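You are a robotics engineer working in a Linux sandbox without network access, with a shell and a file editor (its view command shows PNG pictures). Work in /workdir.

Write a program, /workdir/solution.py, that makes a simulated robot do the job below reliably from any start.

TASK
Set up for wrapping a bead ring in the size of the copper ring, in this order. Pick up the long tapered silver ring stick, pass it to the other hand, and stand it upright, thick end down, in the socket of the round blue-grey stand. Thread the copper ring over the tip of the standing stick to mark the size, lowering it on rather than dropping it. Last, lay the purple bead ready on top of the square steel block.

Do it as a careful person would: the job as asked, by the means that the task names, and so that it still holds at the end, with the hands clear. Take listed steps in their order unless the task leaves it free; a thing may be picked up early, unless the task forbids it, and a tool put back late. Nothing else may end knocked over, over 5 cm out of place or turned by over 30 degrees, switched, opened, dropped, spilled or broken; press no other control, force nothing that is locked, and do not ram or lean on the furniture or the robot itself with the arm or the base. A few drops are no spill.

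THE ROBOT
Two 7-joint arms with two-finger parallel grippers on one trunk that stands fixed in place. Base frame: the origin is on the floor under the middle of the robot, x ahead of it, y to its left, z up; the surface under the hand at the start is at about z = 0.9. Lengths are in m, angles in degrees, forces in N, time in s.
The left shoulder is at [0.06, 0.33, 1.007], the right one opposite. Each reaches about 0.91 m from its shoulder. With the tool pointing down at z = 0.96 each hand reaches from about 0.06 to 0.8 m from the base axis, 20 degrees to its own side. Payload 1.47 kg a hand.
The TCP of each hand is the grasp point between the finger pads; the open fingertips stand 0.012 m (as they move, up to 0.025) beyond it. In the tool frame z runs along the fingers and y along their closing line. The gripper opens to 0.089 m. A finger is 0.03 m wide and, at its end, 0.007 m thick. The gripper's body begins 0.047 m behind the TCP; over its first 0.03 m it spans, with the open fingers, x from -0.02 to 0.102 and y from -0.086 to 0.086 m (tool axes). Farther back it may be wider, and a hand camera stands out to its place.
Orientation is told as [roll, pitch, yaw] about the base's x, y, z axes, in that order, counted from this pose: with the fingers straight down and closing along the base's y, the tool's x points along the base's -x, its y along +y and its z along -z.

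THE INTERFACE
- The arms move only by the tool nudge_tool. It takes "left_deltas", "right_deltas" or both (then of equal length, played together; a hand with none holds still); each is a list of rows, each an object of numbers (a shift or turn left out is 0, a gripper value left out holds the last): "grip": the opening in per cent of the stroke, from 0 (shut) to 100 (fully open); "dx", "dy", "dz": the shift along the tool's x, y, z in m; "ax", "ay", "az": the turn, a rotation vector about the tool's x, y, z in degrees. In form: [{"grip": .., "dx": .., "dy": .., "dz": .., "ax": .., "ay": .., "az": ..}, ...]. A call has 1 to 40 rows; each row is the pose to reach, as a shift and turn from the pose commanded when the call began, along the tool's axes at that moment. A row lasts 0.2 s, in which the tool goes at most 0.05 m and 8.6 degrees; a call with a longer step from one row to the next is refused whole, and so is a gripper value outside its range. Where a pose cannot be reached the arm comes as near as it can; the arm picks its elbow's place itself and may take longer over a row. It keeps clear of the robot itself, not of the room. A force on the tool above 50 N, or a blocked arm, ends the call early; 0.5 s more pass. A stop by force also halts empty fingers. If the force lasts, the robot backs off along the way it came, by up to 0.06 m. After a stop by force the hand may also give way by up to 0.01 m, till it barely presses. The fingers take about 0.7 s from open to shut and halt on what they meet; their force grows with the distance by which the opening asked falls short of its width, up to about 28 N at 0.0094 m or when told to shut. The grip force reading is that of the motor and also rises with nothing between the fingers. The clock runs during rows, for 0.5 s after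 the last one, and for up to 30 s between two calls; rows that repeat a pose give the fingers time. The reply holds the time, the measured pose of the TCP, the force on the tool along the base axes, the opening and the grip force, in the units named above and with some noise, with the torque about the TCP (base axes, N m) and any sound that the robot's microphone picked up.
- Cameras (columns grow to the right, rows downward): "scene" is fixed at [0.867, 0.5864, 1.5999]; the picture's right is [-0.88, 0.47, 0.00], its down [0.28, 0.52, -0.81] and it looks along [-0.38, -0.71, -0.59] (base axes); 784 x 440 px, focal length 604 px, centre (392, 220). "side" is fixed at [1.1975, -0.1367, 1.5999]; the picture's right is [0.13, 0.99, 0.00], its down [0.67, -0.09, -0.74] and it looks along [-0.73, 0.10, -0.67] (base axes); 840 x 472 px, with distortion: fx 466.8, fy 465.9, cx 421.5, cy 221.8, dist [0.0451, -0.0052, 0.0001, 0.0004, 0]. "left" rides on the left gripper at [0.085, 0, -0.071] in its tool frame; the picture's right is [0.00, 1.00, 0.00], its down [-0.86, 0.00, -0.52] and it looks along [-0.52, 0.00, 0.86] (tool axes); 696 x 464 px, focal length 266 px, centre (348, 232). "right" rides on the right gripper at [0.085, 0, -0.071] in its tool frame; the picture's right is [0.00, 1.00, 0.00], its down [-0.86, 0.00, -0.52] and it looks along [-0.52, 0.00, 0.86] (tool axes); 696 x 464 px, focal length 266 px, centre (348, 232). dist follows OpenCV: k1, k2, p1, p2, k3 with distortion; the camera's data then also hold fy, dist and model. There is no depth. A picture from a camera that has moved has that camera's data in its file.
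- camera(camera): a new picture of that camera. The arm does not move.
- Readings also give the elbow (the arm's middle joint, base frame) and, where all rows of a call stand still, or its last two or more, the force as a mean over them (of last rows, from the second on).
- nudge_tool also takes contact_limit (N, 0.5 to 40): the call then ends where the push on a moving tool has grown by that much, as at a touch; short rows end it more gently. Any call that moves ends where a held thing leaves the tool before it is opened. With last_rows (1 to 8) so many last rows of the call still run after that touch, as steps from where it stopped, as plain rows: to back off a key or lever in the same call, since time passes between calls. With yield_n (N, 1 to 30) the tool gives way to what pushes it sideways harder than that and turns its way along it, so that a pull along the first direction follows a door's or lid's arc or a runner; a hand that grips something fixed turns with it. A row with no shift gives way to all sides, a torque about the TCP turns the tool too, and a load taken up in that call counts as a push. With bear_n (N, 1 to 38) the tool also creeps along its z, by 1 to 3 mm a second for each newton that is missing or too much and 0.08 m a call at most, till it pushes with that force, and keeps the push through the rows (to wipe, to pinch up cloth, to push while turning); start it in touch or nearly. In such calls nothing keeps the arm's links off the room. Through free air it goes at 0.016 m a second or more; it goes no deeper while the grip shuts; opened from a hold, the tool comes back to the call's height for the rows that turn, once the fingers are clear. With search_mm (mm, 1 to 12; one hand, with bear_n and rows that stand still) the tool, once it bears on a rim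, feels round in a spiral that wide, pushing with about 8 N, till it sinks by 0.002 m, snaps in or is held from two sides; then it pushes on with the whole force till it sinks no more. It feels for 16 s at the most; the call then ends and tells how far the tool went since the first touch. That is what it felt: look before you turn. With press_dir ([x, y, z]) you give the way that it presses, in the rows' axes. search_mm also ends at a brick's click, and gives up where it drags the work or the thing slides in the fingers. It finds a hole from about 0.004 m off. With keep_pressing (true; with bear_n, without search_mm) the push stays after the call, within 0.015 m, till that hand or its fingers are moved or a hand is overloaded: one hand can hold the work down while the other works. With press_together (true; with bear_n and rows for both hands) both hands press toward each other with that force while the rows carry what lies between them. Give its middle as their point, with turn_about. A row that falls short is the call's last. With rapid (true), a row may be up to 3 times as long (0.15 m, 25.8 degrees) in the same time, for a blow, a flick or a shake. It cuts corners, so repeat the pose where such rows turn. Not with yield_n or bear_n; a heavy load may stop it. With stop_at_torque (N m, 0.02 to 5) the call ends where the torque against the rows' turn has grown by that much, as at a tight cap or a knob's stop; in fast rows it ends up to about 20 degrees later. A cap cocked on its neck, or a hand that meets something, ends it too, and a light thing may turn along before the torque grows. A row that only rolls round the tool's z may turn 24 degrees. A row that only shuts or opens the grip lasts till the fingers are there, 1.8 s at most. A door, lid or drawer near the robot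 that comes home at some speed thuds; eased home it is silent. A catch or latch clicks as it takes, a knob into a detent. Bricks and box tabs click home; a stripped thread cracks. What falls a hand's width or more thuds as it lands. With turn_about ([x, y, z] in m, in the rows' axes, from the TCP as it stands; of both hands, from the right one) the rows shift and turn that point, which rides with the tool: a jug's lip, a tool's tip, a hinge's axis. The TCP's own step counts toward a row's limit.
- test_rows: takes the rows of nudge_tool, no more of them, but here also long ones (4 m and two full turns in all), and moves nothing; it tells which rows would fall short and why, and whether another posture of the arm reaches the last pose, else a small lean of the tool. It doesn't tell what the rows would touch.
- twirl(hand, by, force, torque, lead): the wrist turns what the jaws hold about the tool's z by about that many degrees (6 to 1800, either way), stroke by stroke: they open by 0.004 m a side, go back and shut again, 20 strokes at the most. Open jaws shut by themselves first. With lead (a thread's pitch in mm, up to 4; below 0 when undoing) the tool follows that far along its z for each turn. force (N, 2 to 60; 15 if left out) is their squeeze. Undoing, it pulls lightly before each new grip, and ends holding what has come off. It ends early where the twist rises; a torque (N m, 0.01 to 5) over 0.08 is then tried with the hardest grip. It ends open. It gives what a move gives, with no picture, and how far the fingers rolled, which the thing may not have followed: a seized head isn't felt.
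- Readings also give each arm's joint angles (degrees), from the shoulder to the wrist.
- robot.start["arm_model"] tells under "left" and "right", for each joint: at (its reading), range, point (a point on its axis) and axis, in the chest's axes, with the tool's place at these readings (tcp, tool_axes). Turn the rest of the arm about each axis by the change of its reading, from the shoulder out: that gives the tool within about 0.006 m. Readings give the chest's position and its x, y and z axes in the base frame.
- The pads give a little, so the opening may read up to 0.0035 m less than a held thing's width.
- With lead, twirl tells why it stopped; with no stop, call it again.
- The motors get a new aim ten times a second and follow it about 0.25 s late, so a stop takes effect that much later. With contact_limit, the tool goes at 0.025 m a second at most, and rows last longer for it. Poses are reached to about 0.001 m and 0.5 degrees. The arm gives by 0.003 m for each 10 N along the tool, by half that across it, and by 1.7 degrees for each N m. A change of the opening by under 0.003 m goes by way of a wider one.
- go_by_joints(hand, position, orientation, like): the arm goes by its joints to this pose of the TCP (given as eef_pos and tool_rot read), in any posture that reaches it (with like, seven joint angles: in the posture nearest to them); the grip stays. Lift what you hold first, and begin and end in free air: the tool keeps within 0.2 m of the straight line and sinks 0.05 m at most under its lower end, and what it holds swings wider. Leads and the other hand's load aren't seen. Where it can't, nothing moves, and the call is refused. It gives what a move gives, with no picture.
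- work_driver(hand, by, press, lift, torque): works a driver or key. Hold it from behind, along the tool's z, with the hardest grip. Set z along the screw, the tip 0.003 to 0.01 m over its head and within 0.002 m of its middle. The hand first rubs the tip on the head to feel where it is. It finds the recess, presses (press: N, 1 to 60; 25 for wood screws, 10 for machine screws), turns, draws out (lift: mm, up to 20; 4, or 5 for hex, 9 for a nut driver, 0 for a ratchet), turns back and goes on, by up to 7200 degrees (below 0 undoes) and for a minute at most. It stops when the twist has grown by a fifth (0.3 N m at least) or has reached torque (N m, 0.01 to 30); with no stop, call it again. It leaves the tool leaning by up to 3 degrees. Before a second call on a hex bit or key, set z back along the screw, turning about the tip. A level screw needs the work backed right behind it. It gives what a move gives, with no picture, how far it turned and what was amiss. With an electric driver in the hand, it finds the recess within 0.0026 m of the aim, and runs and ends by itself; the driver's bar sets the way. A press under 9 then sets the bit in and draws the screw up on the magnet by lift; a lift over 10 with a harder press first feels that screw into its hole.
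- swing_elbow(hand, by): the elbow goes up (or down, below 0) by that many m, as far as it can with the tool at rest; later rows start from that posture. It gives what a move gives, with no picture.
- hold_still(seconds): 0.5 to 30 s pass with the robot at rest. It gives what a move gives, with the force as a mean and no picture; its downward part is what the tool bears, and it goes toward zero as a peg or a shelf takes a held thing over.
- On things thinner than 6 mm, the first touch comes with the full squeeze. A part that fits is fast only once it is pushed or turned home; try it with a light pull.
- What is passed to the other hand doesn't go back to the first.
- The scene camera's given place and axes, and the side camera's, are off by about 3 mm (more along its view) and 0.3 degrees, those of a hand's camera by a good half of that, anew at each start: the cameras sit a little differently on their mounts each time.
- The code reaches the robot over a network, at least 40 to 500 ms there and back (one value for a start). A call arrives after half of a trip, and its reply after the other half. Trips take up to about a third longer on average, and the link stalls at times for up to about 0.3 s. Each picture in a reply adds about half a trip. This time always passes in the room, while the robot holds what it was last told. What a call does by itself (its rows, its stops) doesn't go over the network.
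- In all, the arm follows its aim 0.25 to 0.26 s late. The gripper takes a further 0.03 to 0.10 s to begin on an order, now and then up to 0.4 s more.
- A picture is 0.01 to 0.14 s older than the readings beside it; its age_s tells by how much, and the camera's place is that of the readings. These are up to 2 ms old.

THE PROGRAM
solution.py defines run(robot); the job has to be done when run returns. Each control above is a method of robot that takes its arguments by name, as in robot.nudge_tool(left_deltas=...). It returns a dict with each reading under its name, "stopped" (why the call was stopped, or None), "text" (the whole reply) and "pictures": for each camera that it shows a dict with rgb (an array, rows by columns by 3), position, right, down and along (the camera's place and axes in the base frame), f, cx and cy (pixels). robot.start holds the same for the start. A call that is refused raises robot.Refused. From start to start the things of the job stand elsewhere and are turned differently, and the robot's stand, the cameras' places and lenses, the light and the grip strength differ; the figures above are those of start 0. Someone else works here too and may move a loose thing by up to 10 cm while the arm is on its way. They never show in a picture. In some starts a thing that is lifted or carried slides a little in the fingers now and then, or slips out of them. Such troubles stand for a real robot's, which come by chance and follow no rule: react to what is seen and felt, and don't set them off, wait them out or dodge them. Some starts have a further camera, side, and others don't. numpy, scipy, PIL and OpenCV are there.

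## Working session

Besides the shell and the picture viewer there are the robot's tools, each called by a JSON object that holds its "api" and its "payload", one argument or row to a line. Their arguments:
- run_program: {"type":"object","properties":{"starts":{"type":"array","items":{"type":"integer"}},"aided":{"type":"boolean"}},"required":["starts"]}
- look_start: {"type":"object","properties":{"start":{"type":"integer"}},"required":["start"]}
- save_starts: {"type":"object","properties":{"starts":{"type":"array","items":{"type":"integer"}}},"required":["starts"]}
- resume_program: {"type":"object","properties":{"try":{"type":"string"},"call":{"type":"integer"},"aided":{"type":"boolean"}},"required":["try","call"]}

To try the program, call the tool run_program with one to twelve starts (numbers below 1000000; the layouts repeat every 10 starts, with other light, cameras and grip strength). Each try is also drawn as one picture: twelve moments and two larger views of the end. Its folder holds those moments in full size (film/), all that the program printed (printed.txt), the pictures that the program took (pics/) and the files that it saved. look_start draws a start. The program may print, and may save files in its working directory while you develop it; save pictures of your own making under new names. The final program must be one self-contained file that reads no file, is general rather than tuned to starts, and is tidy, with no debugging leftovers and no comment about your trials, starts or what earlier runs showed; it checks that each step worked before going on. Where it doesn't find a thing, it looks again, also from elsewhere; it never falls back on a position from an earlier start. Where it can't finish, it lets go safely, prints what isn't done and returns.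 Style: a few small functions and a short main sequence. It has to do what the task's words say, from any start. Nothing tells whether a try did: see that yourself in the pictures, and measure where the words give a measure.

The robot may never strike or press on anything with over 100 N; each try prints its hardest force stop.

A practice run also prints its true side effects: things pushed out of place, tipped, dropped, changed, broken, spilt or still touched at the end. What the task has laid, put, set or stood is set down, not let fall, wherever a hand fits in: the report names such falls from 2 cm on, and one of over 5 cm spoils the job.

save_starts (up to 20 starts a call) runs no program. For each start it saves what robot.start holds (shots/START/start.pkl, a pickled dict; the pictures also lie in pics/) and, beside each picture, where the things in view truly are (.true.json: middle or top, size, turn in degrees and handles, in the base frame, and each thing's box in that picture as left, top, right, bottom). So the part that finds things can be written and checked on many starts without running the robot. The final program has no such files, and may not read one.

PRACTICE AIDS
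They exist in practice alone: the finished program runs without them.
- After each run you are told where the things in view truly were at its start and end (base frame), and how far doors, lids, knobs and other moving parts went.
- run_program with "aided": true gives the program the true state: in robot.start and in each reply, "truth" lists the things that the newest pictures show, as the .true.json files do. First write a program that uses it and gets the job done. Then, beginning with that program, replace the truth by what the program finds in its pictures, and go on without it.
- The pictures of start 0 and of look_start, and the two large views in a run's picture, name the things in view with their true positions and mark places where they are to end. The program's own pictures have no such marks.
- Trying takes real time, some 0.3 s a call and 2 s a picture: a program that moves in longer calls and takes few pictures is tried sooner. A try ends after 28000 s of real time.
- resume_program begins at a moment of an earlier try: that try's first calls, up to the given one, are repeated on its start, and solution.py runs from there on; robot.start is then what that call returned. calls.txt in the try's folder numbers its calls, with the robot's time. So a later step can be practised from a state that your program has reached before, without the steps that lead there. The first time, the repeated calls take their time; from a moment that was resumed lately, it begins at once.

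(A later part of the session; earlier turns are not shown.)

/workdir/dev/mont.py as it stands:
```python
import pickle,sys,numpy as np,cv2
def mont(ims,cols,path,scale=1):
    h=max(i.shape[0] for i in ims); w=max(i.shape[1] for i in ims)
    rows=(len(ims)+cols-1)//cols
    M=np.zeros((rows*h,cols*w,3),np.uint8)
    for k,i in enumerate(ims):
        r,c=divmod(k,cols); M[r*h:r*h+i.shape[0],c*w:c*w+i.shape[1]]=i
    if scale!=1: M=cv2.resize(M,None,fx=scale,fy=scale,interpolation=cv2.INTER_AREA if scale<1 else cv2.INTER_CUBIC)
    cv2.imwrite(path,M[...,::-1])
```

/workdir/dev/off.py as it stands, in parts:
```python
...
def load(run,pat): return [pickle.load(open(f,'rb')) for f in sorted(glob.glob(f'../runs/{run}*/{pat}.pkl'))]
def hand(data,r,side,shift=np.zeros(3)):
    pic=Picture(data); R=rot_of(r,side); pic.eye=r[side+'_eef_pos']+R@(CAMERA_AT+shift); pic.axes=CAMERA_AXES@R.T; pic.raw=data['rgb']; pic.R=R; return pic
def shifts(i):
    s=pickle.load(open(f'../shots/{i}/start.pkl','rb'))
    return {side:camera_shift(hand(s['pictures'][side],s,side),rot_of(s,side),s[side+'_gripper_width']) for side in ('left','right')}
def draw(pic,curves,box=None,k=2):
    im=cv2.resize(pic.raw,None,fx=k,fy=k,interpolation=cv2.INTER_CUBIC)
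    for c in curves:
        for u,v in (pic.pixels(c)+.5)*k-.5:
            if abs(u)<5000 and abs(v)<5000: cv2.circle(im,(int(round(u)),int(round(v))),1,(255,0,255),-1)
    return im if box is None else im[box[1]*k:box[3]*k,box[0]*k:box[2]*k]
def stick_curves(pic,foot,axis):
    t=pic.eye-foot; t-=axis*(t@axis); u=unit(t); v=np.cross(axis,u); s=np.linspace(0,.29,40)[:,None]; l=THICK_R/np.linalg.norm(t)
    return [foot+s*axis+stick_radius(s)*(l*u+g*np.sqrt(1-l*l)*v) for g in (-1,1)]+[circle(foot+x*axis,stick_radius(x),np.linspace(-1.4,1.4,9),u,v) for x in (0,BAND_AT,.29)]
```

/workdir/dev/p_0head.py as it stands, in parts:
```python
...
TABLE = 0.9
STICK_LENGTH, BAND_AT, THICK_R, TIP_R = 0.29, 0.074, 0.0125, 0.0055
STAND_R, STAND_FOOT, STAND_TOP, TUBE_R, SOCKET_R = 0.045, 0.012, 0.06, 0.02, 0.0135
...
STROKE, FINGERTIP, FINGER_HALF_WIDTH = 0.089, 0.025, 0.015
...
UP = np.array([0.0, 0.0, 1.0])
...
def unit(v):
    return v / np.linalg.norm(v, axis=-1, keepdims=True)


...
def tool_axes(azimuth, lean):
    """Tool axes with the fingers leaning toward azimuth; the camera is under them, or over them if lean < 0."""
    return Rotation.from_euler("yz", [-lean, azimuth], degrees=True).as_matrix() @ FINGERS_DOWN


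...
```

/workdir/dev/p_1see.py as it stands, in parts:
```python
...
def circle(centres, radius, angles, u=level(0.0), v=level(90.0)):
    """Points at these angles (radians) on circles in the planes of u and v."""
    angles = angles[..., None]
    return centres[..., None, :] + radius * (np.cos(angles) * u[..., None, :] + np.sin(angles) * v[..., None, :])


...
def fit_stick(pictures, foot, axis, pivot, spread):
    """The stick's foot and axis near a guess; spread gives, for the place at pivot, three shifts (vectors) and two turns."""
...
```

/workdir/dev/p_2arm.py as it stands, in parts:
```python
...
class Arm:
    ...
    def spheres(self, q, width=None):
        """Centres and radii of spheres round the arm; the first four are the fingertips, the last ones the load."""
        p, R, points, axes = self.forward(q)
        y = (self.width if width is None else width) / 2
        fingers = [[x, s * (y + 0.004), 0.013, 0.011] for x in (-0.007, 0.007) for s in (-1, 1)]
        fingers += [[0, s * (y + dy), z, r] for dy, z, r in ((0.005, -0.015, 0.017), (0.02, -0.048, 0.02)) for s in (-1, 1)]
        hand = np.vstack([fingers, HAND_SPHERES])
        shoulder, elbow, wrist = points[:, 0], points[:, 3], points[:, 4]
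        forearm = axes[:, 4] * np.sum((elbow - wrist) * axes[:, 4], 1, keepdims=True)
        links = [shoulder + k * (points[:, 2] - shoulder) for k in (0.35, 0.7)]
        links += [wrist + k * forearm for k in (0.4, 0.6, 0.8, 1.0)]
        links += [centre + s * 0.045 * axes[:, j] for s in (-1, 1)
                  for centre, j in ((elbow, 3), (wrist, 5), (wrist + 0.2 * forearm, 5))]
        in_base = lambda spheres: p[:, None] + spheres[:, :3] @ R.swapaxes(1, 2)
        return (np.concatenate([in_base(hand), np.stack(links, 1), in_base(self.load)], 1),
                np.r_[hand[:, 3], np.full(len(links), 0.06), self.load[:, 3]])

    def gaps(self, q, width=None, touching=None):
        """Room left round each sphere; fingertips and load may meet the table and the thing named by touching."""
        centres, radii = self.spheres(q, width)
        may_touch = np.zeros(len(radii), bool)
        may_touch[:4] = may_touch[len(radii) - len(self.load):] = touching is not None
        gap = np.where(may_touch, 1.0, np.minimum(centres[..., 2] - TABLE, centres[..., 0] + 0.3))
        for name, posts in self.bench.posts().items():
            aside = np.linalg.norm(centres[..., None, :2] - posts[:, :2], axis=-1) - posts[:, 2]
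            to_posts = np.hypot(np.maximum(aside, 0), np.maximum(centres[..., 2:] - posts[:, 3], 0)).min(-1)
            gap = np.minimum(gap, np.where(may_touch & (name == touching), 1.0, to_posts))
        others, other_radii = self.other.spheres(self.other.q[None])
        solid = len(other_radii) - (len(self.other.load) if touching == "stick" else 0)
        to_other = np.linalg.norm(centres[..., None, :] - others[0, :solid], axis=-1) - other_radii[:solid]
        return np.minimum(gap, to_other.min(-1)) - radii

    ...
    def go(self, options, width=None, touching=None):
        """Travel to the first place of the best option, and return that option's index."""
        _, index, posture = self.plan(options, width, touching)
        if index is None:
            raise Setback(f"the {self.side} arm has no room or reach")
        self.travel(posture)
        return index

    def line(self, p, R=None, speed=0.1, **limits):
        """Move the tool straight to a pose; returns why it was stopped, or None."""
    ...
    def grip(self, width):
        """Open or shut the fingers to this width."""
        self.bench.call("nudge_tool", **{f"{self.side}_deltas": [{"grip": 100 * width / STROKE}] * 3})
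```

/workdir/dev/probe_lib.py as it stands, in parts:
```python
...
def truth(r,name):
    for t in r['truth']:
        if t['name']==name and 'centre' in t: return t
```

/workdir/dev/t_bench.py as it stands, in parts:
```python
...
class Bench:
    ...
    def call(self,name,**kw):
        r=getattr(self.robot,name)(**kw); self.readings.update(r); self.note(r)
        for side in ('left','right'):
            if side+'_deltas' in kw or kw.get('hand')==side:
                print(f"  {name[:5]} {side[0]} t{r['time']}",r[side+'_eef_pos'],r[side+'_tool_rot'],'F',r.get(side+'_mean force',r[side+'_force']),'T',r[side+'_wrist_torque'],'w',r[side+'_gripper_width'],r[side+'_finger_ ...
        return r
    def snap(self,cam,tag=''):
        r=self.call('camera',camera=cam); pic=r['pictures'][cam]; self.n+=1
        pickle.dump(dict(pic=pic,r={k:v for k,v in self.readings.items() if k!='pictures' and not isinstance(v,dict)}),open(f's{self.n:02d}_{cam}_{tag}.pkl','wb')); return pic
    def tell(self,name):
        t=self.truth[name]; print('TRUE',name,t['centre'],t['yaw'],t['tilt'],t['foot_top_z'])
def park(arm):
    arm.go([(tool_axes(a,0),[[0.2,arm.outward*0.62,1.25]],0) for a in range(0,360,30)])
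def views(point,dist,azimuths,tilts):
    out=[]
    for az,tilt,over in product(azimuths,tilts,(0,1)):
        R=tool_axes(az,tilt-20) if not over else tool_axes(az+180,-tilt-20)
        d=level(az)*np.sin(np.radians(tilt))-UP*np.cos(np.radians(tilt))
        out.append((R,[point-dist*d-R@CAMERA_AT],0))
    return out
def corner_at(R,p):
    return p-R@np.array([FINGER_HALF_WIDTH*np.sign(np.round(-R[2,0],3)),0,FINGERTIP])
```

View /workdir/dev/a.png

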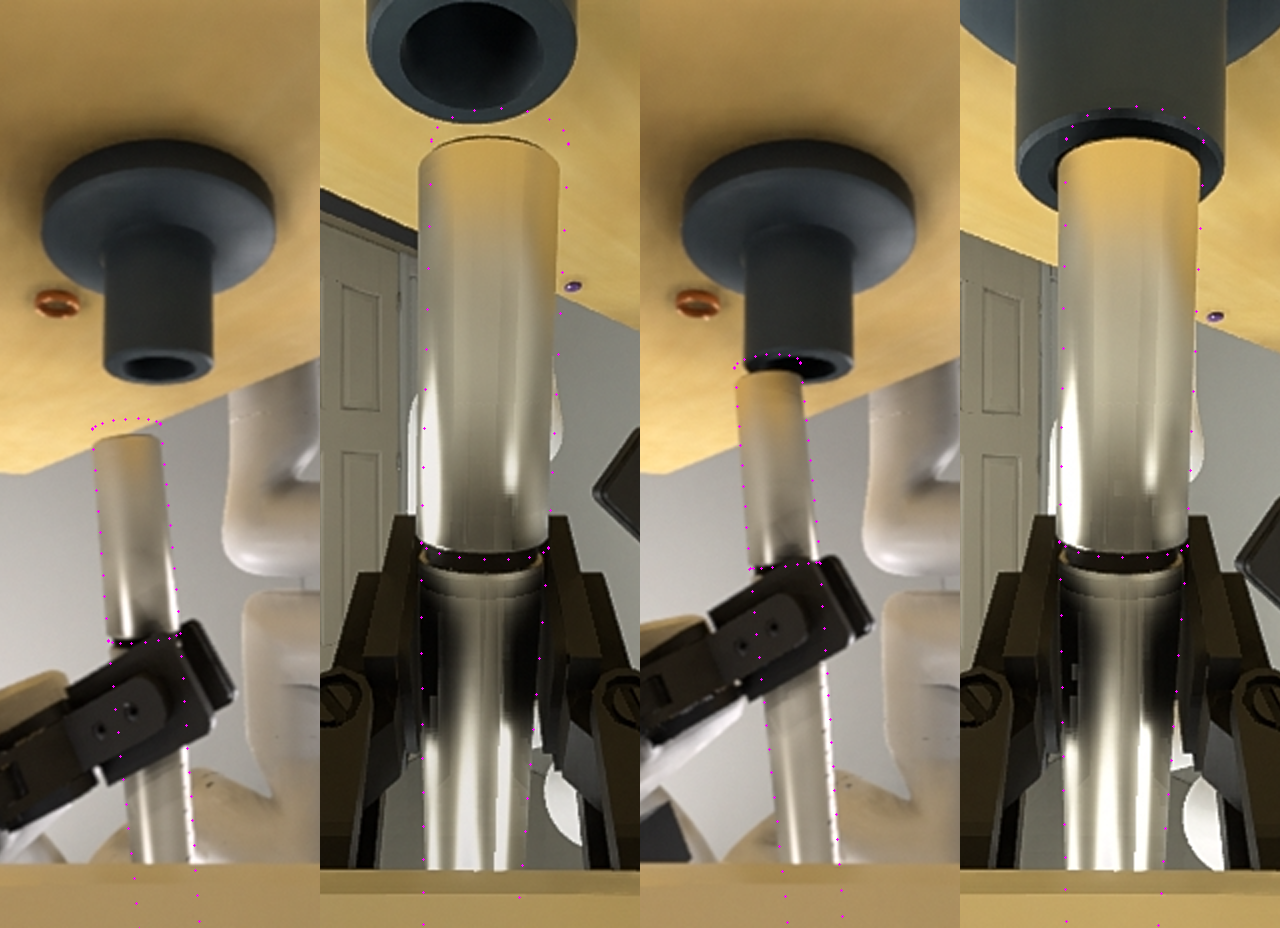

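```bash
cd /workdir/dev; python3 -c "
exec(open('off.py').read())
sh=shifts(0); out=[]
P=[]
for a,b,lp,lr in (('s12*','s13*',[0.3542,0.0819,1.0775],[0.3,-59.6,-130.3]),('s14*','s15*',[0.3539,0.0829,1.0538],[-0.6,-59.6,-129.5])):
    r=dict(left_eef_pos=lp,left_tool_rot=lr,right_eef_pos=[0.3891,0.0112,1.0475],right_tool_rot=[0.0,-50.1,120.1])
    A=load('003',a)[0]; B=load('003',b)[0]
    pa,pb=hand(A['pic'],r,'right',sh['right']),hand(B['pic'],r,'left',sh['left'])
    R=pb.R; g=lp+R@[0,0,.005]; f=unit(R[:,2]*[1,1,0])
    for BAND_AT,THICK_R in ((.068,.0125),(.069,.0125),(.070,.0125),(.071,.0125),(.069,.0128),(.069,.0122)):
        foot,ax,q=fit_stick([pa,pb],g-.081*UP+[.009,.006,0],unit(np.array([-.073,-.053,1])),.085,[.002*f,.001*R[:,1],.002*UP,.02*f,.015*R[:,1]]); print(BAND_AT,THICK_R,foot,ax,round(q,3),foot+.145*ax)
    BAND_AT,THICK_R=.0695,.0125
    foot,ax,q=fit_stick([pa,pb],g-.081*UP+[.009,.006,0],unit(np.array([-.073,-.053,1])),.085,[.002*f,.001*R[:,1],.002*UP,.02*f,.015*R[:,1]])
    out+=[draw(p,stick_curves(p,foot,ax)+[circle(np.array([.35,.08,z]),rr,np.linspace(0,6.28,24)) for z,rr in ((.96,.0135),(.96,.02),(.9,.045),(.912,.045))],(280,0,420,330),3) for p in (pa,pb)]
mont(out,4,'a.png')
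"
```

```text
0.068 0.0125 [0.3604 0.0867 0.9882] [-0.0815 -0.0649  0.9946] 1.079 [0.3486 0.0773 1.1324]
0.069 0.0125 [0.3594 0.0835 0.9983] [-0.0829 -0.0371  0.9959] 0.418 [0.3474 0.0781 1.1427]
0.07 0.0125 [0.3597 0.084  0.9983] [-0.0868 -0.043   0.9953] 0.439 [0.3471 0.0777 1.1427]
0.071 0.0125 [0.3599 0.0839 0.9968] [-0.0823 -0.047   0.9955] 0.466 [0.3479 0.0771 1.1412]
0.069 0.0128 [0.3593 0.0857 0.9983] [-0.0799 -0.0682  0.9945] 0.567 [0.3477 0.0758 1.1425]
0.069 0.0122 [0.3597 0.0836 0.9983] [-0.085  -0.0384  0.9956] 0.372 [0.3474 0.078  1.1427]
0.068 0.0125 [0.359  0.0855 0.9724] [-0.0781 -0.0501  0.9957] 0.581 [0.3476 0.0782 1.1168]
0.069 0.0125 [0.3589 0.0854 0.9724] [-0.0781 -0.0501  0.9957] 0.584 [0.3476 0.0782 1.1168]
0.07 0.0125 [0.36   0.0866 0.9716] [-0.0875 -0.0601  0.9944] 0.56 [0.3473 0.0779 1.1158]
0.071 0.0125 [0.3599 0.0866 0.9716] [-0.0873 -0.0596  0.9944] 0.577 [0.3473 0.0779 1.1158]
0.069 0.0128 [0.3584 0.0871 0.9718] [-0.0726 -0.0645  0.9953] 0.644 [0.3479 0.0777 1.1161]
0.069 0.0122 [0.3599 0.0863 0.9715] [-0.0857 -0.0571  0.9947] 0.49 [0.3475 0.078  1.1157]
```

View /workdir/dev/a.png

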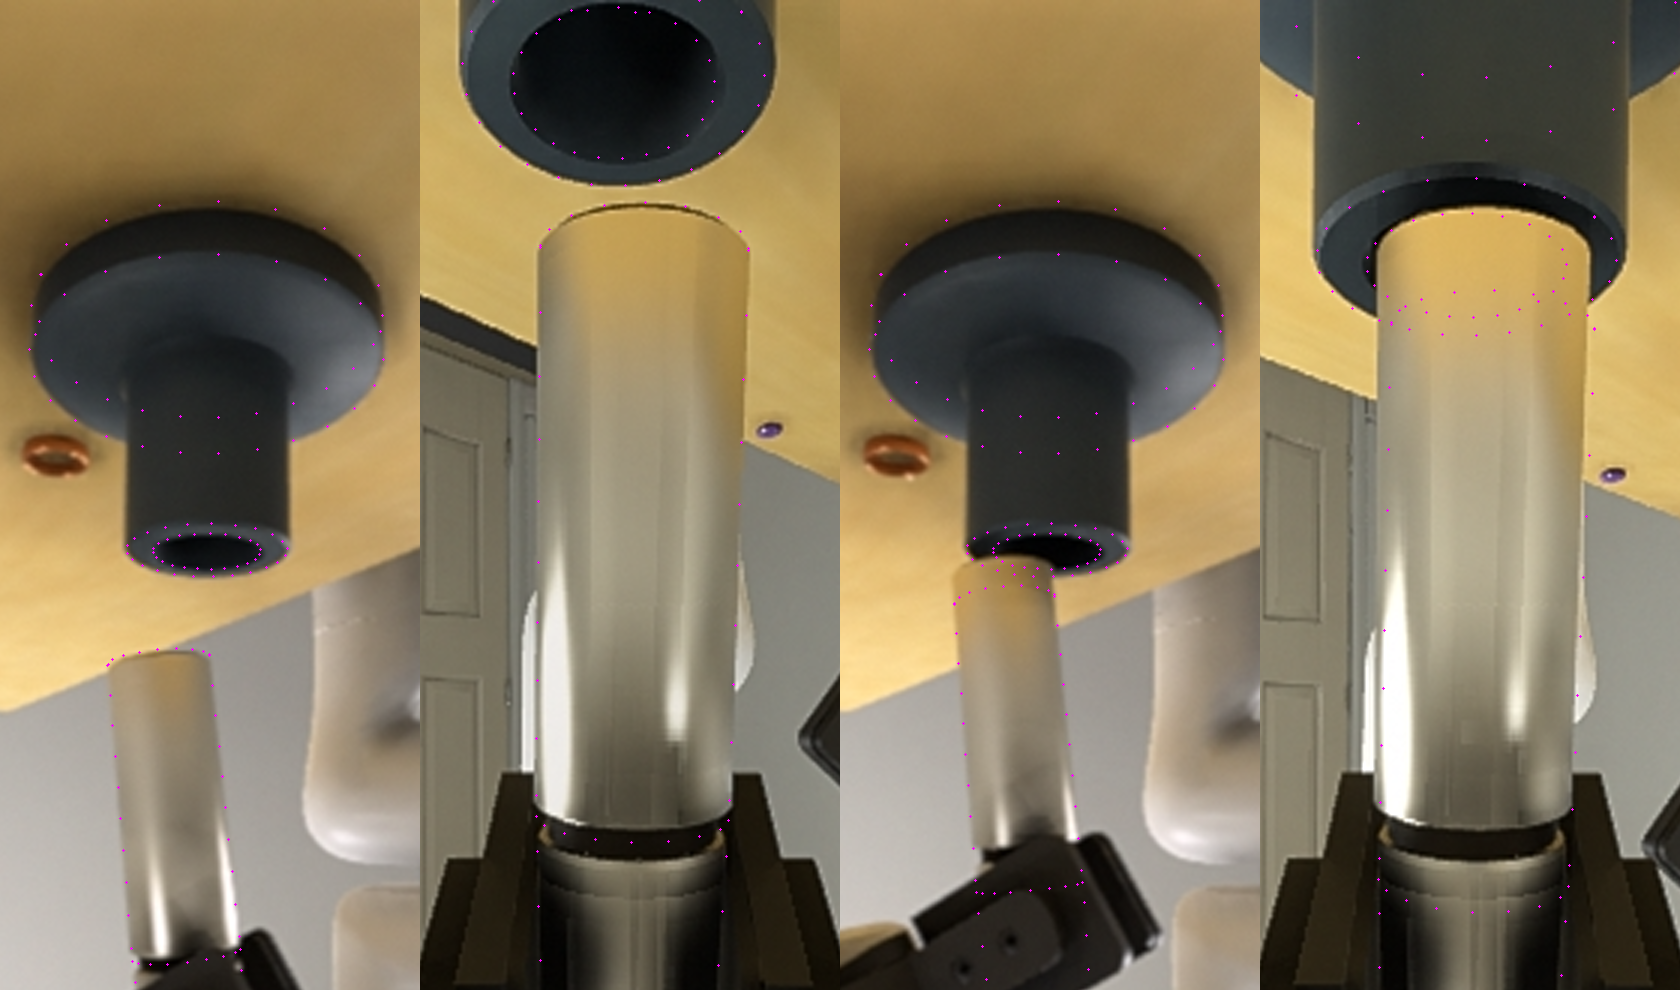

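```bash
cd /workdir/dev; tail -14 ../runs/003_start0/calls.txt; sed -i 's/STICK_LENGTH, BAND_AT, THICK_R, TIP_R = 0.29, 0.074/STICK_LENGTH, BAND_AT, THICK_R, TIP_R = 0.29, 0.069/' p_0head.py
python3 -c "
import pickle; print('ARM_MODEL=',pickle.load(open('../shots/0/start.pkl','rb'))['arm_model'])" > armmodel.py
cat > p3.py <<'EOF'
def run(robot):
    b=Bench(robot); B,A=b.arms
    stand=np.array([.35,.08,.9]); b.P={'stand':np.array([[.35,.08,.045,.912],[.35,.08,.02,.96]]),'block':np.array([[.586,-.002,.045,.919]])}
    fB,aB=B.R.T@(np.array([0.3604,0.0867,0.9882])-B.p),B.R.T@unit(np.array([-0.0815,-0.0649,0.9946]))
    def pose(foot):
        R=Rotation.align_vectors([UP],[B.R@aB])[0].as_matrix()@B.R; return foot-R@fB,R
    def show(tag):
        pic=b.snap(B.side,tag); print(tag,'foot',(B.p+B.R@fB-stand)*1000,'axis',B.R@aB,'cam',B.R.T@(pic['position']-B.p)*1000); b.tell('ring stick'); b.tell('ring stick stand')
    B.line(*pose(stand+[0,0,.066])); show('a')
    b.call('hold_still',seconds=1); show('b'); b.call('hold_still',seconds=2); show('c')
    for k in range(3): B.line(*pose(stand+[0,0,.066])); show('d')
    b.snap(A.side,'aligned')
    B.line(*pose(stand+[0.003,0,.063])); show('off3')
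    down=(B.R.T@-UP).tolist()
    b.call('nudge_tool',left_deltas=[{}]*10,bear_n=6,press_dir=down,search_mm=6); show('searched')
    b.call('nudge_tool',left_deltas=[{}]*25,bear_n=5,press_dir=down,yield_n=2); show('borne')
    B.line(B.p+UP*(.966-(B.p+B.R@fB)[2])); show('out')
    B.line(*pose(stand+[0,0,.064])); show('e')
    B.line(*pose(stand+[0,0,.05]),speed=.01,contact_limit=3); show('f')
    B.line(*pose(stand+[0,0,.008]),speed=.02,contact_limit=4); show('g')
EOF
cat p_0head.py p_2arm.py armmodel.py t_bench.py p3.py > ../solution.py
```

```text
33 46.2 s go_by_joints
34 48.0 s go_by_joints
35 49.7 s go_by_joints
36 50.9 s nudge_tool
37 53.4 s go_by_joints
38 54.8 s go_by_joints
39 57.2 s nudge_tool
40 57.3 s camera
41 57.4 s camera
42 58.8 s nudge_tool
43 58.9 s camera
44 59.1 s camera
45 60.6 s nudge_tool
46 60.7 s camera
```

{"api": "resume_program", "payload": {
  "try": "003_start0",
  "call": 39,
  "aided": true
}}

```text
start 0: the program ran to its end; ended at 93 s after 27 calls; force stops 0; side effects: ring stick is still touched; picture: runs/005_start0/film.png
truly, at the start (base frame, m): ring stick middle [0.737, -0.086, 0.91], turned 90.0 degrees; ring stick stand socket top [0.35, 0.08, 0.912], turned -90.0 degrees; copper ring middle [0.362, 0.162, 0.903], turned -112.0 degrees; amethyst bead middle [0.206, -0.213, 0.903], turned -151.0 degrees; steel bench block top [0.586, -0.002, 0.919], turned 5.0 degrees; ring stick stand middle [0.35, 0.08, 0.93], turned -90.0 degrees; jade bead middle [0.42, -0.17, 0.903], turned -90.0 degrees; steel bench block middle [0.586, -0.002, 0.909], turned 13.0 degrees
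truly, at the end (base frame, m): ring stick middle [0.349, 0.08, 1.105], turned -60.0 degrees; ring stick stand socket top [0.35, 0.08, 0.912], turned -90.0 degrees; copper ring middle [0.362, 0.162, 0.903], turned -112.0 degrees; amethyst bead middle [0.206, -0.213, 0.903], turned -151.0 degrees; steel bench block top [0.586, -0.002, 0.919], turned 5.0 degrees; ring stick stand middle [0.35, 0.08, 0.93], turned -90.0 degrees; jade bead middle [0.42, -0.17, 0.903], turned -90.0 degrees; steel bench block middle [0.586, -0.002, 0.909], turned 13.0 degrees; stone bead middle [0.757, 0.078, 0.903], turned -94.0 degrees
truly, parts that move: wire nippers handle turns from 20 (shut) to 0 (open) degrees: 20 at the start, 20 to 20 on the way, 20 at the end; chain-nose pliers handle turns from 34 (shut) to 0 (open) degrees: 34 at the start, 34 to 34 on the way, 34 at the end; green ring box lid turns from 0 (shut) to 95 (open) degrees: -0 at the start, -0 to -0 on the way, -0 at the end
0 [0.9, 0.96]
  nudge l t86.5 [0.3524, 0.0815, 1.0028] [-3.2, -65.7, -127.2] F [-0.02, 0.12, 2.56] T [0.0, 0.06, 0.0] w 0.0238 27.8 q [ 34   4 -25 123  52  99  44]  
borne foot [ 1.0297 -0.5667 13.1258] axis [0.0028 0.0038 1.    ] cam [ 85.6986   1.0147 -71.1396]
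TRUE ring stick [0.35, 0.079, 1.057] -60.0 1 [0.912, 1.202]
TRUE ring stick stand [0.35, 0.08, 0.93] -90.0 0 [0.9, 0.96]
  nudge l t88.2 [0.3521, 0.0816, 1.0533] [-3.4, -65.6, -127.0] F [0.19, 0.04, -2.06] T [0.02, 0.0, 0.01] w 0.0238 27.9 q [ 33  -1 -25 120  52 103  51]  
out foot [ 0.7218 -0.2644 63.6215] axis [0.0029 0.0015 1.    ] cam [ 85.972    0.9981 -71.0945]
TRUE ring stick [0.35, 0.079, 1.107] -60.0 0 [0.962, 1.253]
TRUE ring stick stand [0.35, 0.08, 0.93] -90.0 0 [0.9, 0.96]
  nudge l t89.5 [0.352, 0.0815, 1.0541] [-3.3, -65.6, -127.0] F [0.11, 0.11, -2.15] T [0.0, 0.01, 0.02] w 0.0238 28.2 q [ 33  -1 -25 120  52 103  51]  
e foot [ 0.6764 -0.4055 64.4215] axis [0.0023 0.002  1.    ] cam [ 85.7569   1.1817 -71.1059]
TRUE ring stick [0.35, 0.079, 1.108] -60.0 0 [0.963, 1.253]
TRUE ring stick stand [0.35, 0.08, 0.93] -90.0 0 [0.9, 0.96]
  nudge l t91.2 [0.3506, 0.0815, 1.0506] [-3.3, -65.6, -127.1] F [0.2, 0.2, 0.5] T [-0.02, 0.03, 0.01] w 0.0238 28.2 q [ 33  -1 -25 120  52 102  50] stopped in row 4 (left hand): the force on the tool changed by as much as was asked; the commanded pose now lies on the row's line, as far along as the tool got ["stopped in row 4 (left hand): the force on the tool changed by as much as was asked; the commanded pose now lies on the row's line, as far along as the tool got"]
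f foot [-0.7269 -0.4032 60.9215] axis [0.0023 0.002  1.    ] cam [ 85.6114   0.9378 -71.2556]
TRUE ring stick [0.348, 0.079, 1.105] -60.0 0 [0.96, 1.25]
TRUE ring stick stand [0.35, 0.08, 0.93] -90.0 0 [0.9, 0.96]
  nudge l t92.4 [0.3508, 0.0817, 1.0506] [-3.2, -65.5, -127.1] F [0.1, 0.1, 0.6] T [0.01, -0.06, -0.02] w 0.0238 28.1 q [ 33  -1 -25 120  52 102  50] stopped in row 2 (left hand): the force on the tool changed by as much as was asked; the commanded pose now lies on the row's line, as far along as the tool got ["stopped in row 2 (left hand): the force on the tool changed by as much as was asked; the commanded pose now lies on the row's line, as far along as the tool got"]
g foot [-0.3779 -0.1194 60.9177] axis [0.0007 0.001  1.    ] cam [ 85.5864   1.0016 -71.2565]
TRUE ring stick [0.349, 0.08, 1.105] -60.0 0 [0.96, 1.25]
TRUE ring stick stand [0.35, 0.08, 0.93] -90.0 0 [0.9, 0.96]
```

```bash
cd /workdir/runs/005_start0; grep -v 'TRUE ring stick stand' printed.txt | head -26 | cut -c1-420
```

```text
  nudge l t57.3 [0.3515, 0.0817, 1.0564] [-2.4, -65.5, -127.9] F [0.23, 0.32, -2.4] T [-0.01, -0.04, 0.01] w 0.0238 27.7 q [ 35  -1 -26 120  52 103  51]  
a foot [ 0.7316 -0.4343 66.7202] axis [-0.0039  0.0045  1.    ] cam [ 85.8952   0.9596 -71.1461]
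TRUE ring stick [0.35, 0.08, 1.11] -59.0 0 [0.965, 1.255]
b foot [ 0.7824 -0.4741 66.8207] axis [-0.0044  0.005   1.    ] cam [ 85.8979   0.9087 -71.1434]
TRUE ring stick [0.35, 0.08, 1.11] -59.0 0 [0.965, 1.255]
c foot [ 0.7824 -0.4741 66.8207] axis [-0.0044  0.005   1.    ] cam [ 85.8979   0.9087 -71.1434]
TRUE ring stick [0.35, 0.08, 1.11] -59.0 0 [0.965, 1.255]
  nudge l t63.1 [0.3517, 0.0818, 1.0548] [-3.5, -65.5, -126.9] F [0.13, -0.3, -2.35] T [0.02, -0.03, 0.01] w 0.0238 28.2 q [ 35  -1 -26 120  52 103  51]  
d foot [ 0.3644  0.0994 65.1176] axis [ 0.0025 -0.0003  1.    ] cam [ 85.413    0.8013 -70.8902]
TRUE ring stick [0.35, 0.08, 1.109] -59.0 1 [0.964, 1.254]
  nudge l t64.5 [0.3502, 0.0811, 1.0563] [-3.6, -65.5, -126.8] F [0.0, -0.12, -2.12] T [0.02, -0.01, -0.01] w 0.0238 27.4 q [ 35  -1 -26 120  52 103  51]  
d foot [-1.1873 -0.5619 66.6177] axis [ 0.003  -0.0007  1.    ] cam [ 85.8894   0.8866 -70.9854]
TRUE ring stick [0.349, 0.079, 1.11] -59.0 1 [0.965, 1.256]
  nudge l t65.8 [0.3515, 0.0814, 1.0549] [-3.5, -65.5, -126.9] F [-0.09, -0.15, -2.51] T [-0.01, 0.0, 0.0] w 0.0238 27.6 q [ 35  -1 -26 120  52 103  51]  
d foot [ 0.1644 -0.3006 65.2176] axis [ 0.0025 -0.0003  1.    ] cam [ 85.9346   0.6305 -71.0599]
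TRUE ring stick [0.35, 0.079, 1.109] -59.0 1 [0.964, 1.254]
  nudge l t67.3 [0.3546, 0.0816, 1.0522] [-3.6, -65.5, -126.8] F [0.29, 0.0, -2.68] T [-0.02, 0.0, 0.03] w 0.0238 28.0 q [ 35   0 -26 120  52 103  51]  
off3 foot [ 3.2127 -0.0619 62.5177] axis [ 0.003  -0.0007  1.    ] cam [ 85.517    1.017  -71.1414]
TRUE ring stick [0.353, 0.08, 1.106] -59.0 1 [0.961, 1.252]
  nudge l t80.7 [0.3523, 0.0813, 1.0028] [-3.2, -65.6, -127.2] F [-0.22, 0.28, 1.57] T [-0.05, -0.06, 0.01] w 0.0238 27.9 q [ 34   3 -25 123  52  99  44] stopped in row 10 (left hand): it sank and bears again, or is held from two sides; the commanded pose is now the measured one ['the left tool went since the first touch: [-0.0023, -0.0005, -0.0482]', 'stopped in row 10 (left hand): it sank and bears again, or is hel
searched foot [ 1.0243 -0.642  13.1216] axis [0.0018 0.0024 1.    ] cam [ 85.5824   1.0064 -70.9442]
TRUE ring stick [0.35, 0.078, 1.057] -60.0 1 [0.912, 1.202]
  nudge l t86.5 [0.3524, 0.0815, 1.0028] [-3.2, -65.7, -127.2] F [-0.02, 0.12, 2.56] T [0.0, 0.06, 0.0] w 0.0238 27.8 q [ 34   4 -25 123  52  99  44]  
borne foot [ 1.0297 -0.5667 13.1258] axis [0.0028 0.0038 1.    ] cam [ 85.6986   1.0147 -71.1396]
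TRUE ring stick [0.35, 0.079, 1.057] -60.0 1 [0.912, 1.202]
  nudge l t88.2 [0.3521, 0.0816, 1.0533] [-3.4, -65.6, -127.0] F [0.19, 0.04, -2.06] T [0.02, 0.0, 0.01] w 0.0238 27.9 q [ 33  -1 -25 120  52 103  51]  
```

```bash
cd /workdir/dev; grep -n -E ' (80.7|86.5) s' ../runs/005_start0/calls.txt
cat > p4.py <<'EOF'
def run(robot):
    b=Bench(robot); B,A=b.arms
    stand=np.array([.35,.08,.9]); b.P={'stand':np.array([[.35,.08,.045,.912],[.35,.08,.02,.96]]),'block':np.array([[.586,-.002,.045,.919]])}
    B.grip(.06); B.line(B.p-.07*unit(B.R[:,2]*[1,1,0])); b.snap('left','stood'); b.snap('right','stood'); b.tell('ring stick')
    b.P['stick']=np.array([[.35,.08,.0125,1.06],[.35,.08,.008,1.202]])
    park(A)
    ring=np.array([.362,.162,.9]); lean=44; opts=[]
    for az in range(0,360,10):
        R=tool_axes(az,lean); p=corner_at(R,ring); opts.append((R,[p+.06*UP,p+.001*UP],0))
    B.grip(.04); k=B.go(opts,.04,'ring'); R,pl,_=opts[k]; print('az',10*k); B.line(pl[0],R); b.snap('left','ringhover')
    B.line(pl[1]+.01*UP,R); b.snap('left','ringlow'); B.line(pl[1]-.005*UP,R,speed=.005,contact_limit=2); print('touch',(B.p-pl[1])*1000+[0,0,1])
    B.line(B.p+.0005*UP); b.snap('left','ringdown'); B.grip(0); b.snap('left','ringshut'); b.tell('copper ring')
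    c=B.R.T@(np.array(b.truth['copper ring']['centre'])-B.p); print('in hand',c)
    B.line(B.p+.07*UP); b.snap('left','ringup'); b.tell('copper ring'); print(B.p+B.R@c)
    opts=[]
    for az in range(0,360,10):
        R=tool_axes(az,lean); opts.append((R,[np.r_[stand[:2],z]-R@c for z in (1.24,1.15,1.07)],0))
    k=B.go(opts,None,'stick'); R,pl,_=opts[k]; print('az',10*k); B.line(pl[0]-.02*UP,R); b.snap('left','tip'); b.tell('copper ring'); print(B.p+B.R@c)
    A.go(views(stand+.31*UP,.2,[10*k+s*d for s in (-1,1) for d in (70,90,110)],(50,60,70))); b.snap('right','tip')
    B.line(pl[1],R,contact_limit=2); b.snap('left','on'); b.snap('right','on'); b.tell('copper ring')
    B.line(pl[2]+.02*UP,R,contact_limit=2); B.line(pl[2]-.025*UP,R,speed=.007,contact_limit=2); b.snap('left','seat');b.snap('right','seat'); b.tell('copper ring'); b.tell('ring stick')
    B.grip(.05); B.line(B.p-.07*unit(B.R[:,2]*[1,1,0])); b.snap('left','left'); b.tell('copper ring'); b.tell('ring stick')
    park(B)
    bead=np.array([.206,-.213,.9]); opts=[]
    for az in (29,209):
        R=tool_axes(az,0); opts.append((R,[bead+(FINGERTIP+h)*UP for h in (.06,.001)],0))
    A.grip(.035); k=A.go(opts,.035,'bead'); R,pl,_=opts[k]; A.line(pl[0],R); b.snap('right','beadhover')
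    A.line(pl[1]+.01*UP,R); A.line(pl[1]-.005*UP,R,speed=.005,contact_limit=2); print('touch',(A.p-pl[1])*1000+[0,0,1]); A.line(A.p+.001*UP); b.snap('right','beaddown')
    A.grip(0); A.line(A.p+.07*UP); b.snap('right','beadup'); b.tell('amethyst bead')
    opts=[(tool_axes(az,0),[np.array([.586,-.002,.919+FINGERTIP+h]) for h in (.06,.001)],0) for az in range(0,360,15)]
    k=A.go(opts,None,'block'); R,pl,_=opts[k]; b.snap('right','blockhover'); A.line(pl[1]+.01*UP,R); A.line(pl[1]-.005*UP,R,speed=.005,contact_limit=2); print('touch',(A.p-pl[1])*1000+[0,0,1])
    A.grip(.03); A.line(A.p+.07*UP); b.snap('right','laid'); b.tell('amethyst bead')
EOF
cat p_0head.py p_2arm.py armmodel.py t_bench.py p4.py > ../solution.py
```

```text
55:55 80.7 s nudge_tool
57:57 86.5 s nudge_tool
```

{"api": "resume_program", "payload": {
  "try": "005_start0",
  "call": 55,
  "aided": true
}}

```text
start 0: the program crashed; ended at 98 s after 19 calls; force stops 0; side effects: copper ring is still touched; picture: runs/006_start0/film.png
truly, at the start (base frame, m): ring stick middle [0.737, -0.086, 0.91], turned 90.0 degrees; ring stick stand socket top [0.35, 0.08, 0.912], turned -90.0 degrees; copper ring middle [0.362, 0.162, 0.903], turned -112.0 degrees; amethyst bead middle [0.206, -0.213, 0.903], turned -151.0 degrees; steel bench block top [0.586, -0.002, 0.919], turned 5.0 degrees; ring stick stand middle [0.35, 0.08, 0.93], turned -90.0 degrees; jade bead middle [0.42, -0.17, 0.903], turned -90.0 degrees; steel bench block middle [0.586, -0.002, 0.909], turned 13.0 degrees
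truly, at the end (base frame, m): ring stick middle [0.35, 0.08, 1.057], turned -64.0 degrees; ring stick stand socket top [0.35, 0.08, 0.912], turned -90.0 degrees; copper ring middle [0.362, 0.162, 0.974], turned -112.0 degrees; steel bench block top [0.586, -0.002, 0.919], turned 5.0 degrees; ring stick stand middle [0.35, 0.08, 0.93], turned -90.0 degrees; steel bench block middle [0.586, -0.002, 0.909], turned 13.0 degrees; jade bead middle [0.42, -0.17, 0.903], turned -90.0 degrees; stone bead middle [0.757, 0.078, 0.903], turned -94.0 degrees; brass wire spool middle [0.752, 0.32, 0.911], turned -90.0 degrees; wrapped bead ring middle [0.705, 0.437, 0.904], turned -90.0 degrees
truly, parts that move: wire nippers handle turns from 20 (shut) to 0 (open) degrees: 20 at the start, 20 to 20 on the way, 20 at the end
_by r t83.8 [0.199, -0.6205, 1.2502] [-0.2, -0.3, 60.0] F [0.0, 0.6, 0.7] T [-0.04, -0.02, 0.03] w 0.0884 0.1 q [ -6 -27 -36  87 -16 114  74]  
  nudge l t85.2 [0.3991, 0.138, 1.0333] [1.1, -65.2, -130.7] F [0.14, 0.21, -0.1] T [0.01, 0.06, 0.02] w 0.0401 0.0 q [ 28   9 -30 112  50 109  42]  
  go_by l t87.2 [0.3636, 0.1678, 0.9879] [0.1, -44.1, -110.3] F [-0.8, -0.3, 0.1] T [-0.03, -0.03, -0.02] w 0.0401 0.0 q [ 33 -21 -28 140  35  74  63]  
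az 250
  nudge l t88.4 [0.3651, 0.1685, 0.989] [0.2, -44.0, -109.8] F [0.0, -0.17, -0.13] T [0.02, 0.0, -0.02] w 0.0401 0.0 q [ 33 -21 -28 140  35  74  63]  
  nudge l t90.1 [0.3628, 0.1683, 0.9401] [-0.5, -44.0, -109.4] F [0.13, 0.23, -0.12] T [-0.02, -0.04, 0.01] w 0.0401 0.0 q [ 33 -17 -29 144  38  68  57]  
  nudge l t93.5 [0.3649, 0.1682, 0.928] [0.1, -44.1, -110.4] F [0.3, 0.1, 0.1] T [-0.04, 0.03, 0.0] w 0.0401 0.2 q [ 33 -15 -29 144  39  67  54] stopped in row 13 (left hand): the force on the tool changed by as much as was asked; the commanded pose now lies on the row's line, as far along as the tool got ["stopped in row 13 (left hand): the force on the tool changed by as much as was asked; the commanded pose now lies on the row's line, as far along as the tool got"]
touch [ 0.6508  0.0202 -0.4034]
  nudge l t94.7 [0.3649, 0.1683, 0.9288] [0.2, -44.0, -110.4] F [-0.32, 0.17, 0.28] T [0.01, 0.01, -0.02] w 0.0401 0.1 q [ 33 -15 -29 144  39  67  54]  
  nudge l t96.2 [0.3649, 0.1683, 0.9288] [0.2, -44.0, -110.4] F [-0.07, 0.08, -0.01] T [-0.01, 0.04, 0.0] w 0.0228 28.1 q [ 33 -15 -29 144  39  67  54]  
TRUE copper ring [0.363, 0.162, 0.903] -112.0 0 [0.9, 0.906]
in hand [0.0132 0.0003 0.0231]
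  nudge l t98.1 [0.3642, 0.169, 0.9997] [0.2, -44.0, -110.4] F [0.04, -0.07, 0.63] T [-0.01, 0.02, 0.02] w 0.0228 27.4 q [ 31 -22 -27 138  34  76  64]  
TRUE copper ring [0.362, 0.162, 0.974] -112.0 0 [0.971, 0.977]
[0.3623 0.1627 0.9739]
Traceback (most recent call last):
  File "solution.py", line 284, in run
    k=B.go(opts,None,'stick'); R,pl,_=opts[k]; print('az',10*k); B.line(pl[0]-.02*UP,R); b.snap('left','tip'); b.tell('copper ring'); print(B.p+B.R@c)
  File "solution.py", line 214, in go
    raise Setback(f"the {self.side} arm has no room or reach")
<run_path>.Setback: the left arm has no room or reach
```

```bash
cd /workdir/runs/; ls; cd $(ls -d 0* | tail -1); grep -v go_by printed.txt | cut -c1-175 | head -40
```

```text
002_start0
003_start0
005_start0
006_start0
  nudge l t78.4 [0.3546, 0.0842, 1.032] [1.2, -65.2, -130.7] F [-0.13, 0.06, -0.26] T [-0.02, -0.02, 0.0] w 0.0602 0.2 q [ 34   0 -26 122  52 100  47]  
  nudge l t80.2 [0.3992, 0.1378, 1.0332] [1.2, -65.2, -130.7] F [-0.01, -0.08, 0.12] T [0.01, 0.0, 0.03] w 0.0602 0.1 q [ 28   9 -30 112  50 109  42]  
TRUE ring stick [0.35, 0.08, 1.057] -64.0 0 [0.912, 1.202]
  nudge l t85.2 [0.3991, 0.138, 1.0333] [1.1, -65.2, -130.7] F [0.14, 0.21, -0.1] T [0.01, 0.06, 0.02] w 0.0401 0.0 q [ 28   9 -30 112  50 109  42]  
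az 250
  nudge l t88.4 [0.3651, 0.1685, 0.989] [0.2, -44.0, -109.8] F [0.0, -0.17, -0.13] T [0.02, 0.0, -0.02] w 0.0401 0.0 q [ 33 -21 -28 140  35  74  63]  
  nudge l t90.1 [0.3628, 0.1683, 0.9401] [-0.5, -44.0, -109.4] F [0.13, 0.23, -0.12] T [-0.02, -0.04, 0.01] w 0.0401 0.0 q [ 33 -17 -29 144  38  68  57]  
  nudge l t93.5 [0.3649, 0.1682, 0.928] [0.1, -44.1, -110.4] F [0.3, 0.1, 0.1] T [-0.04, 0.03, 0.0] w 0.0401 0.2 q [ 33 -15 -29 144  39  67  54] stopped in row 13 (left hand):
touch [ 0.6508  0.0202 -0.4034]
  nudge l t94.7 [0.3649, 0.1683, 0.9288] [0.2, -44.0, -110.4] F [-0.32, 0.17, 0.28] T [0.01, 0.01, -0.02] w 0.0401 0.1 q [ 33 -15 -29 144  39  67  54]  
  nudge l t96.2 [0.3649, 0.1683, 0.9288] [0.2, -44.0, -110.4] F [-0.07, 0.08, -0.01] T [-0.01, 0.04, 0.0] w 0.0228 28.1 q [ 33 -15 -29 144  39  67  54]  
TRUE copper ring [0.363, 0.162, 0.903] -112.0 0 [0.9, 0.906]
in hand [0.0132 0.0003 0.0231]
  nudge l t98.1 [0.3642, 0.169, 0.9997] [0.2, -44.0, -110.4] F [0.04, -0.07, 0.63] T [-0.01, 0.02, 0.02] w 0.0228 27.4 q [ 31 -22 -27 138  34  76  64]  
TRUE copper ring [0.362, 0.162, 0.974] -112.0 0 [0.971, 0.977]
[0.3623 0.1627 0.9739]
Traceback (most recent call last):
  File "solution.py", line 284, in run
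    k=B.go(opts,None,'stick'); R,pl,_=opts[k]; print('az',10*k); B.line(pl[0]-.02*UP,R); b.snap('left','tip'); b.tell('copper ring'); print(B.p+B.R@c)
  File "solution.py", line 214, in go
    raise Setback(f"the {self.side} arm has no room or reach")
<run_path>.Setback: the left arm has no room or reach
```

```bash
cd /workdir/dev; sed -i 's/may_touch\[:4\] = /may_touch[:8] = /; s/the first four are the fingertips/the first eight are the fingers/; s/fingertips and load may meet/fingers and load may meet/' p_2arm.py
sed -i "s/r\['stopped'\] or '', \[l for l in r\['text'\].split('\\\\n') if not l.startswith(('left_'/(r['stopped'] or '')[:90], [l[:100] for l in r['text'].split('\\\\n') if not l.startswith(('stopped','left_'/" t_bench.py
cat p_0head.py p_2arm.py armmodel.py t_bench.py p4.py > ../solution.py
```

```text
(no output)
```

{"api": "resume_program", "payload": {
  "try": "005_start0",
  "call": 55,
  "aided": true
}}

```text
start 0: the program ran to its end; ended at 161 s after 60 calls; force stops 0; side effects: none; picture: runs/007_start0/film.png
truly, at the start (base frame, m): ring stick middle [0.737, -0.086, 0.91], turned 90.0 degrees; ring stick stand socket top [0.35, 0.08, 0.912], turned -90.0 degrees; copper ring middle [0.362, 0.162, 0.903], turned -112.0 degrees; amethyst bead middle [0.206, -0.213, 0.903], turned -151.0 degrees; steel bench block top [0.586, -0.002, 0.919], turned 5.0 degrees; ring stick stand middle [0.35, 0.08, 0.93], turned -90.0 degrees; jade bead middle [0.42, -0.17, 0.903], turned -90.0 degrees; steel bench block middle [0.586, -0.002, 0.909], turned 13.0 degrees
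truly, at the end (base frame, m): ring stick middle [0.35, 0.08, 1.057], turned -64.0 degrees; ring stick stand socket top [0.35, 0.08, 0.912], turned -90.0 degrees; copper ring middle [0.35, 0.08, 1.066], turned -102.0 degrees; amethyst bead middle [0.582, 0.006, 0.922], turned -149.0 degrees; steel bench block top [0.586, -0.002, 0.919], turned 5.0 degrees; steel bench block middle [0.586, -0.002, 0.909], turned 13.0 degrees; stone bead middle [0.757, 0.078, 0.903], turned -94.0 degrees; jade bead middle [0.42, -0.17, 0.903], turned -90.0 degrees; ring stick stand middle [0.35, 0.08, 0.93], turned -90.0 degrees; threaded bead middle [0.847, -0.144, 0.903], turned -8.0 degrees; wire nippers middle [0.825, 0.195, 0.907], turned -142.0 degrees; wire nippers handle middle [0.805, 0.226, 0.907], turned to 20.0 degrees (shut 20.0, open 0.0); brass wire middle [0.825, -0.231, 0.901]; brass wire spool middle [0.752, 0.32, 0.911], turned -90.0 degrees
truly, parts that move: wire nippers handle turns from 20 (shut) to 0 (open) degrees: 20 at the start, 20 to 20 on the way, 20 at the end; green ring box lid turns from 0 (shut) to 95 (open) degrees: -0 at the start, -0 to -0 on the way, -0 at the end
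] w 0.0345 0.0 q [ 34 -42  26 135 -25  83  48]  
  go_by r t136.2 [0.206, -0.2132, 0.985] [-0.2, 0.2, -150.9] F [0.4, 0.1, 0.3] T [0.01, 0.02, 0.01] w 0.0345 0.0 q [ 31 -64   5 158   5  85   4]  
  nudge r t137.4 [0.2058, -0.2133, 0.9852] [0.1, -0.3, -151.0] F [-0.16, 0.17, 0.2] T [-0.02, 0.03, -0.01] w 0.0345 0.2 q [ 31 -63   5 158   5  85   4]  
  nudge r t139.2 [0.2059, -0.2124, 0.9363] [0.2, 0.2, -151.0] F [0.15, 0.13, 0.28] T [0.0, 0.02, 0.02] w 0.0345 0.1 q [ 31 -64   7 167   6  78   4]  
  nudge r t142.7 [0.206, -0.2131, 0.9246] [-0.2, -0.1, -151.0] F [0.0, -0.1, -0.1] T [-0.05, -0.02, -0.02] w 0.0345 0.0 q [ 31 -64   6 168   6  76   4] stopped in row 15 (right hand): the force on the tool changed by as much as was asked; the 
touch [ 0.  -0.1 -0.4]
  nudge r t143.8 [0.2061, -0.2131, 0.9258] [-0.2, -0.1, -151.0] F [-0.05, 0.1, -0.14] T [-0.02, 0.01, 0.02] w 0.0345 0.0 q [ 31 -64   6 168   6  76   4]  
  nudge r t145.4 [0.2061, -0.2131, 0.9257] [-0.2, -0.1, -151.0] F [-0.07, -0.18, -0.1] T [0.02, -0.01, 0.0] w 0.0112 27.8 q [ 31 -64   6 168   6  76   4]  
  nudge r t147.2 [0.2061, -0.2132, 0.9952] [-0.2, -0.1, -151.0] F [-0.2, -0.29, 0.19] T [0.02, -0.01, 0.04] w 0.0112 27.9 q [ 30 -63   5 156   5  86   3]  
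TRUE amethyst bead [0.206, -0.213, 0.973] -151.0 1 [0.969, 0.976]
  go_by r t149.2 [0.3135, -0.1433, 1.0786] [1.2, 0.0, -149.6] F [0.6, 0.8, -0.7] T [-0.02, 0.0, -0.01] w 0.0112 28.3 q [ 28 -32   7 128   2  84   3]  
  go_by r t150.7 [0.4521, -0.0629, 1.0827] [1.1, -0.1, -149.1] F [-0.1, -0.2, -0.2] T [0.04, 0.01, 0.02] w 0.0112 27.7 q [26 -1  9 98 -1 82  4]  
  go_by r t152.1 [0.5859, -0.0016, 1.004] [0.1, -0.1, -150.1] F [-0.5, 0.0, 0.2] T [-0.05, -0.07, 0.01] w 0.0112 27.7 q [27 31  8 69 -4 80  4]  
  nudge r t153.8 [0.5858, -0.0023, 0.9565] [-0.1, 0.0, -150.1] F [0.37, 0.47, -0.16] T [0.02, 0.0, -0.01] w 0.0112 28.1 q [26 31  8 77 -4 72  4]  
  nudge r t157.2 [0.5872, -0.0023, 0.9445] [-0.1, 0.0, -150.1] F [0.0, 0.7, 0.6] T [0.01, 0.03, -0.01] w 0.0112 27.7 q [26 31  8 78 -4 71  4] stopped in row 14 (right hand): the force on the tool changed by as much as was asked; the 
touch [ 1.2 -0.3  0.5]
  nudge r t158.6 [0.5864, -0.002, 0.9446] [-0.1, 0.0, -150.1] F [0.03, -0.07, 0.29] T [0.03, 0.0, 0.0] w 0.0297 0.1 q [26 31  8 78 -4 71  4]  
  nudge r t160.3 [0.5857, -0.0023, 1.0151] [-0.1, 0.1, -149.7] F [-0.22, 0.28, 0.26] T [0.02, 0.0, -0.01] w 0.0297 0.0 q [26 30  8 68 -4 82  4]  
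TRUE amethyst bead [0.582, 0.006, 0.922] -149.0 0 [0.919, 0.925]
```

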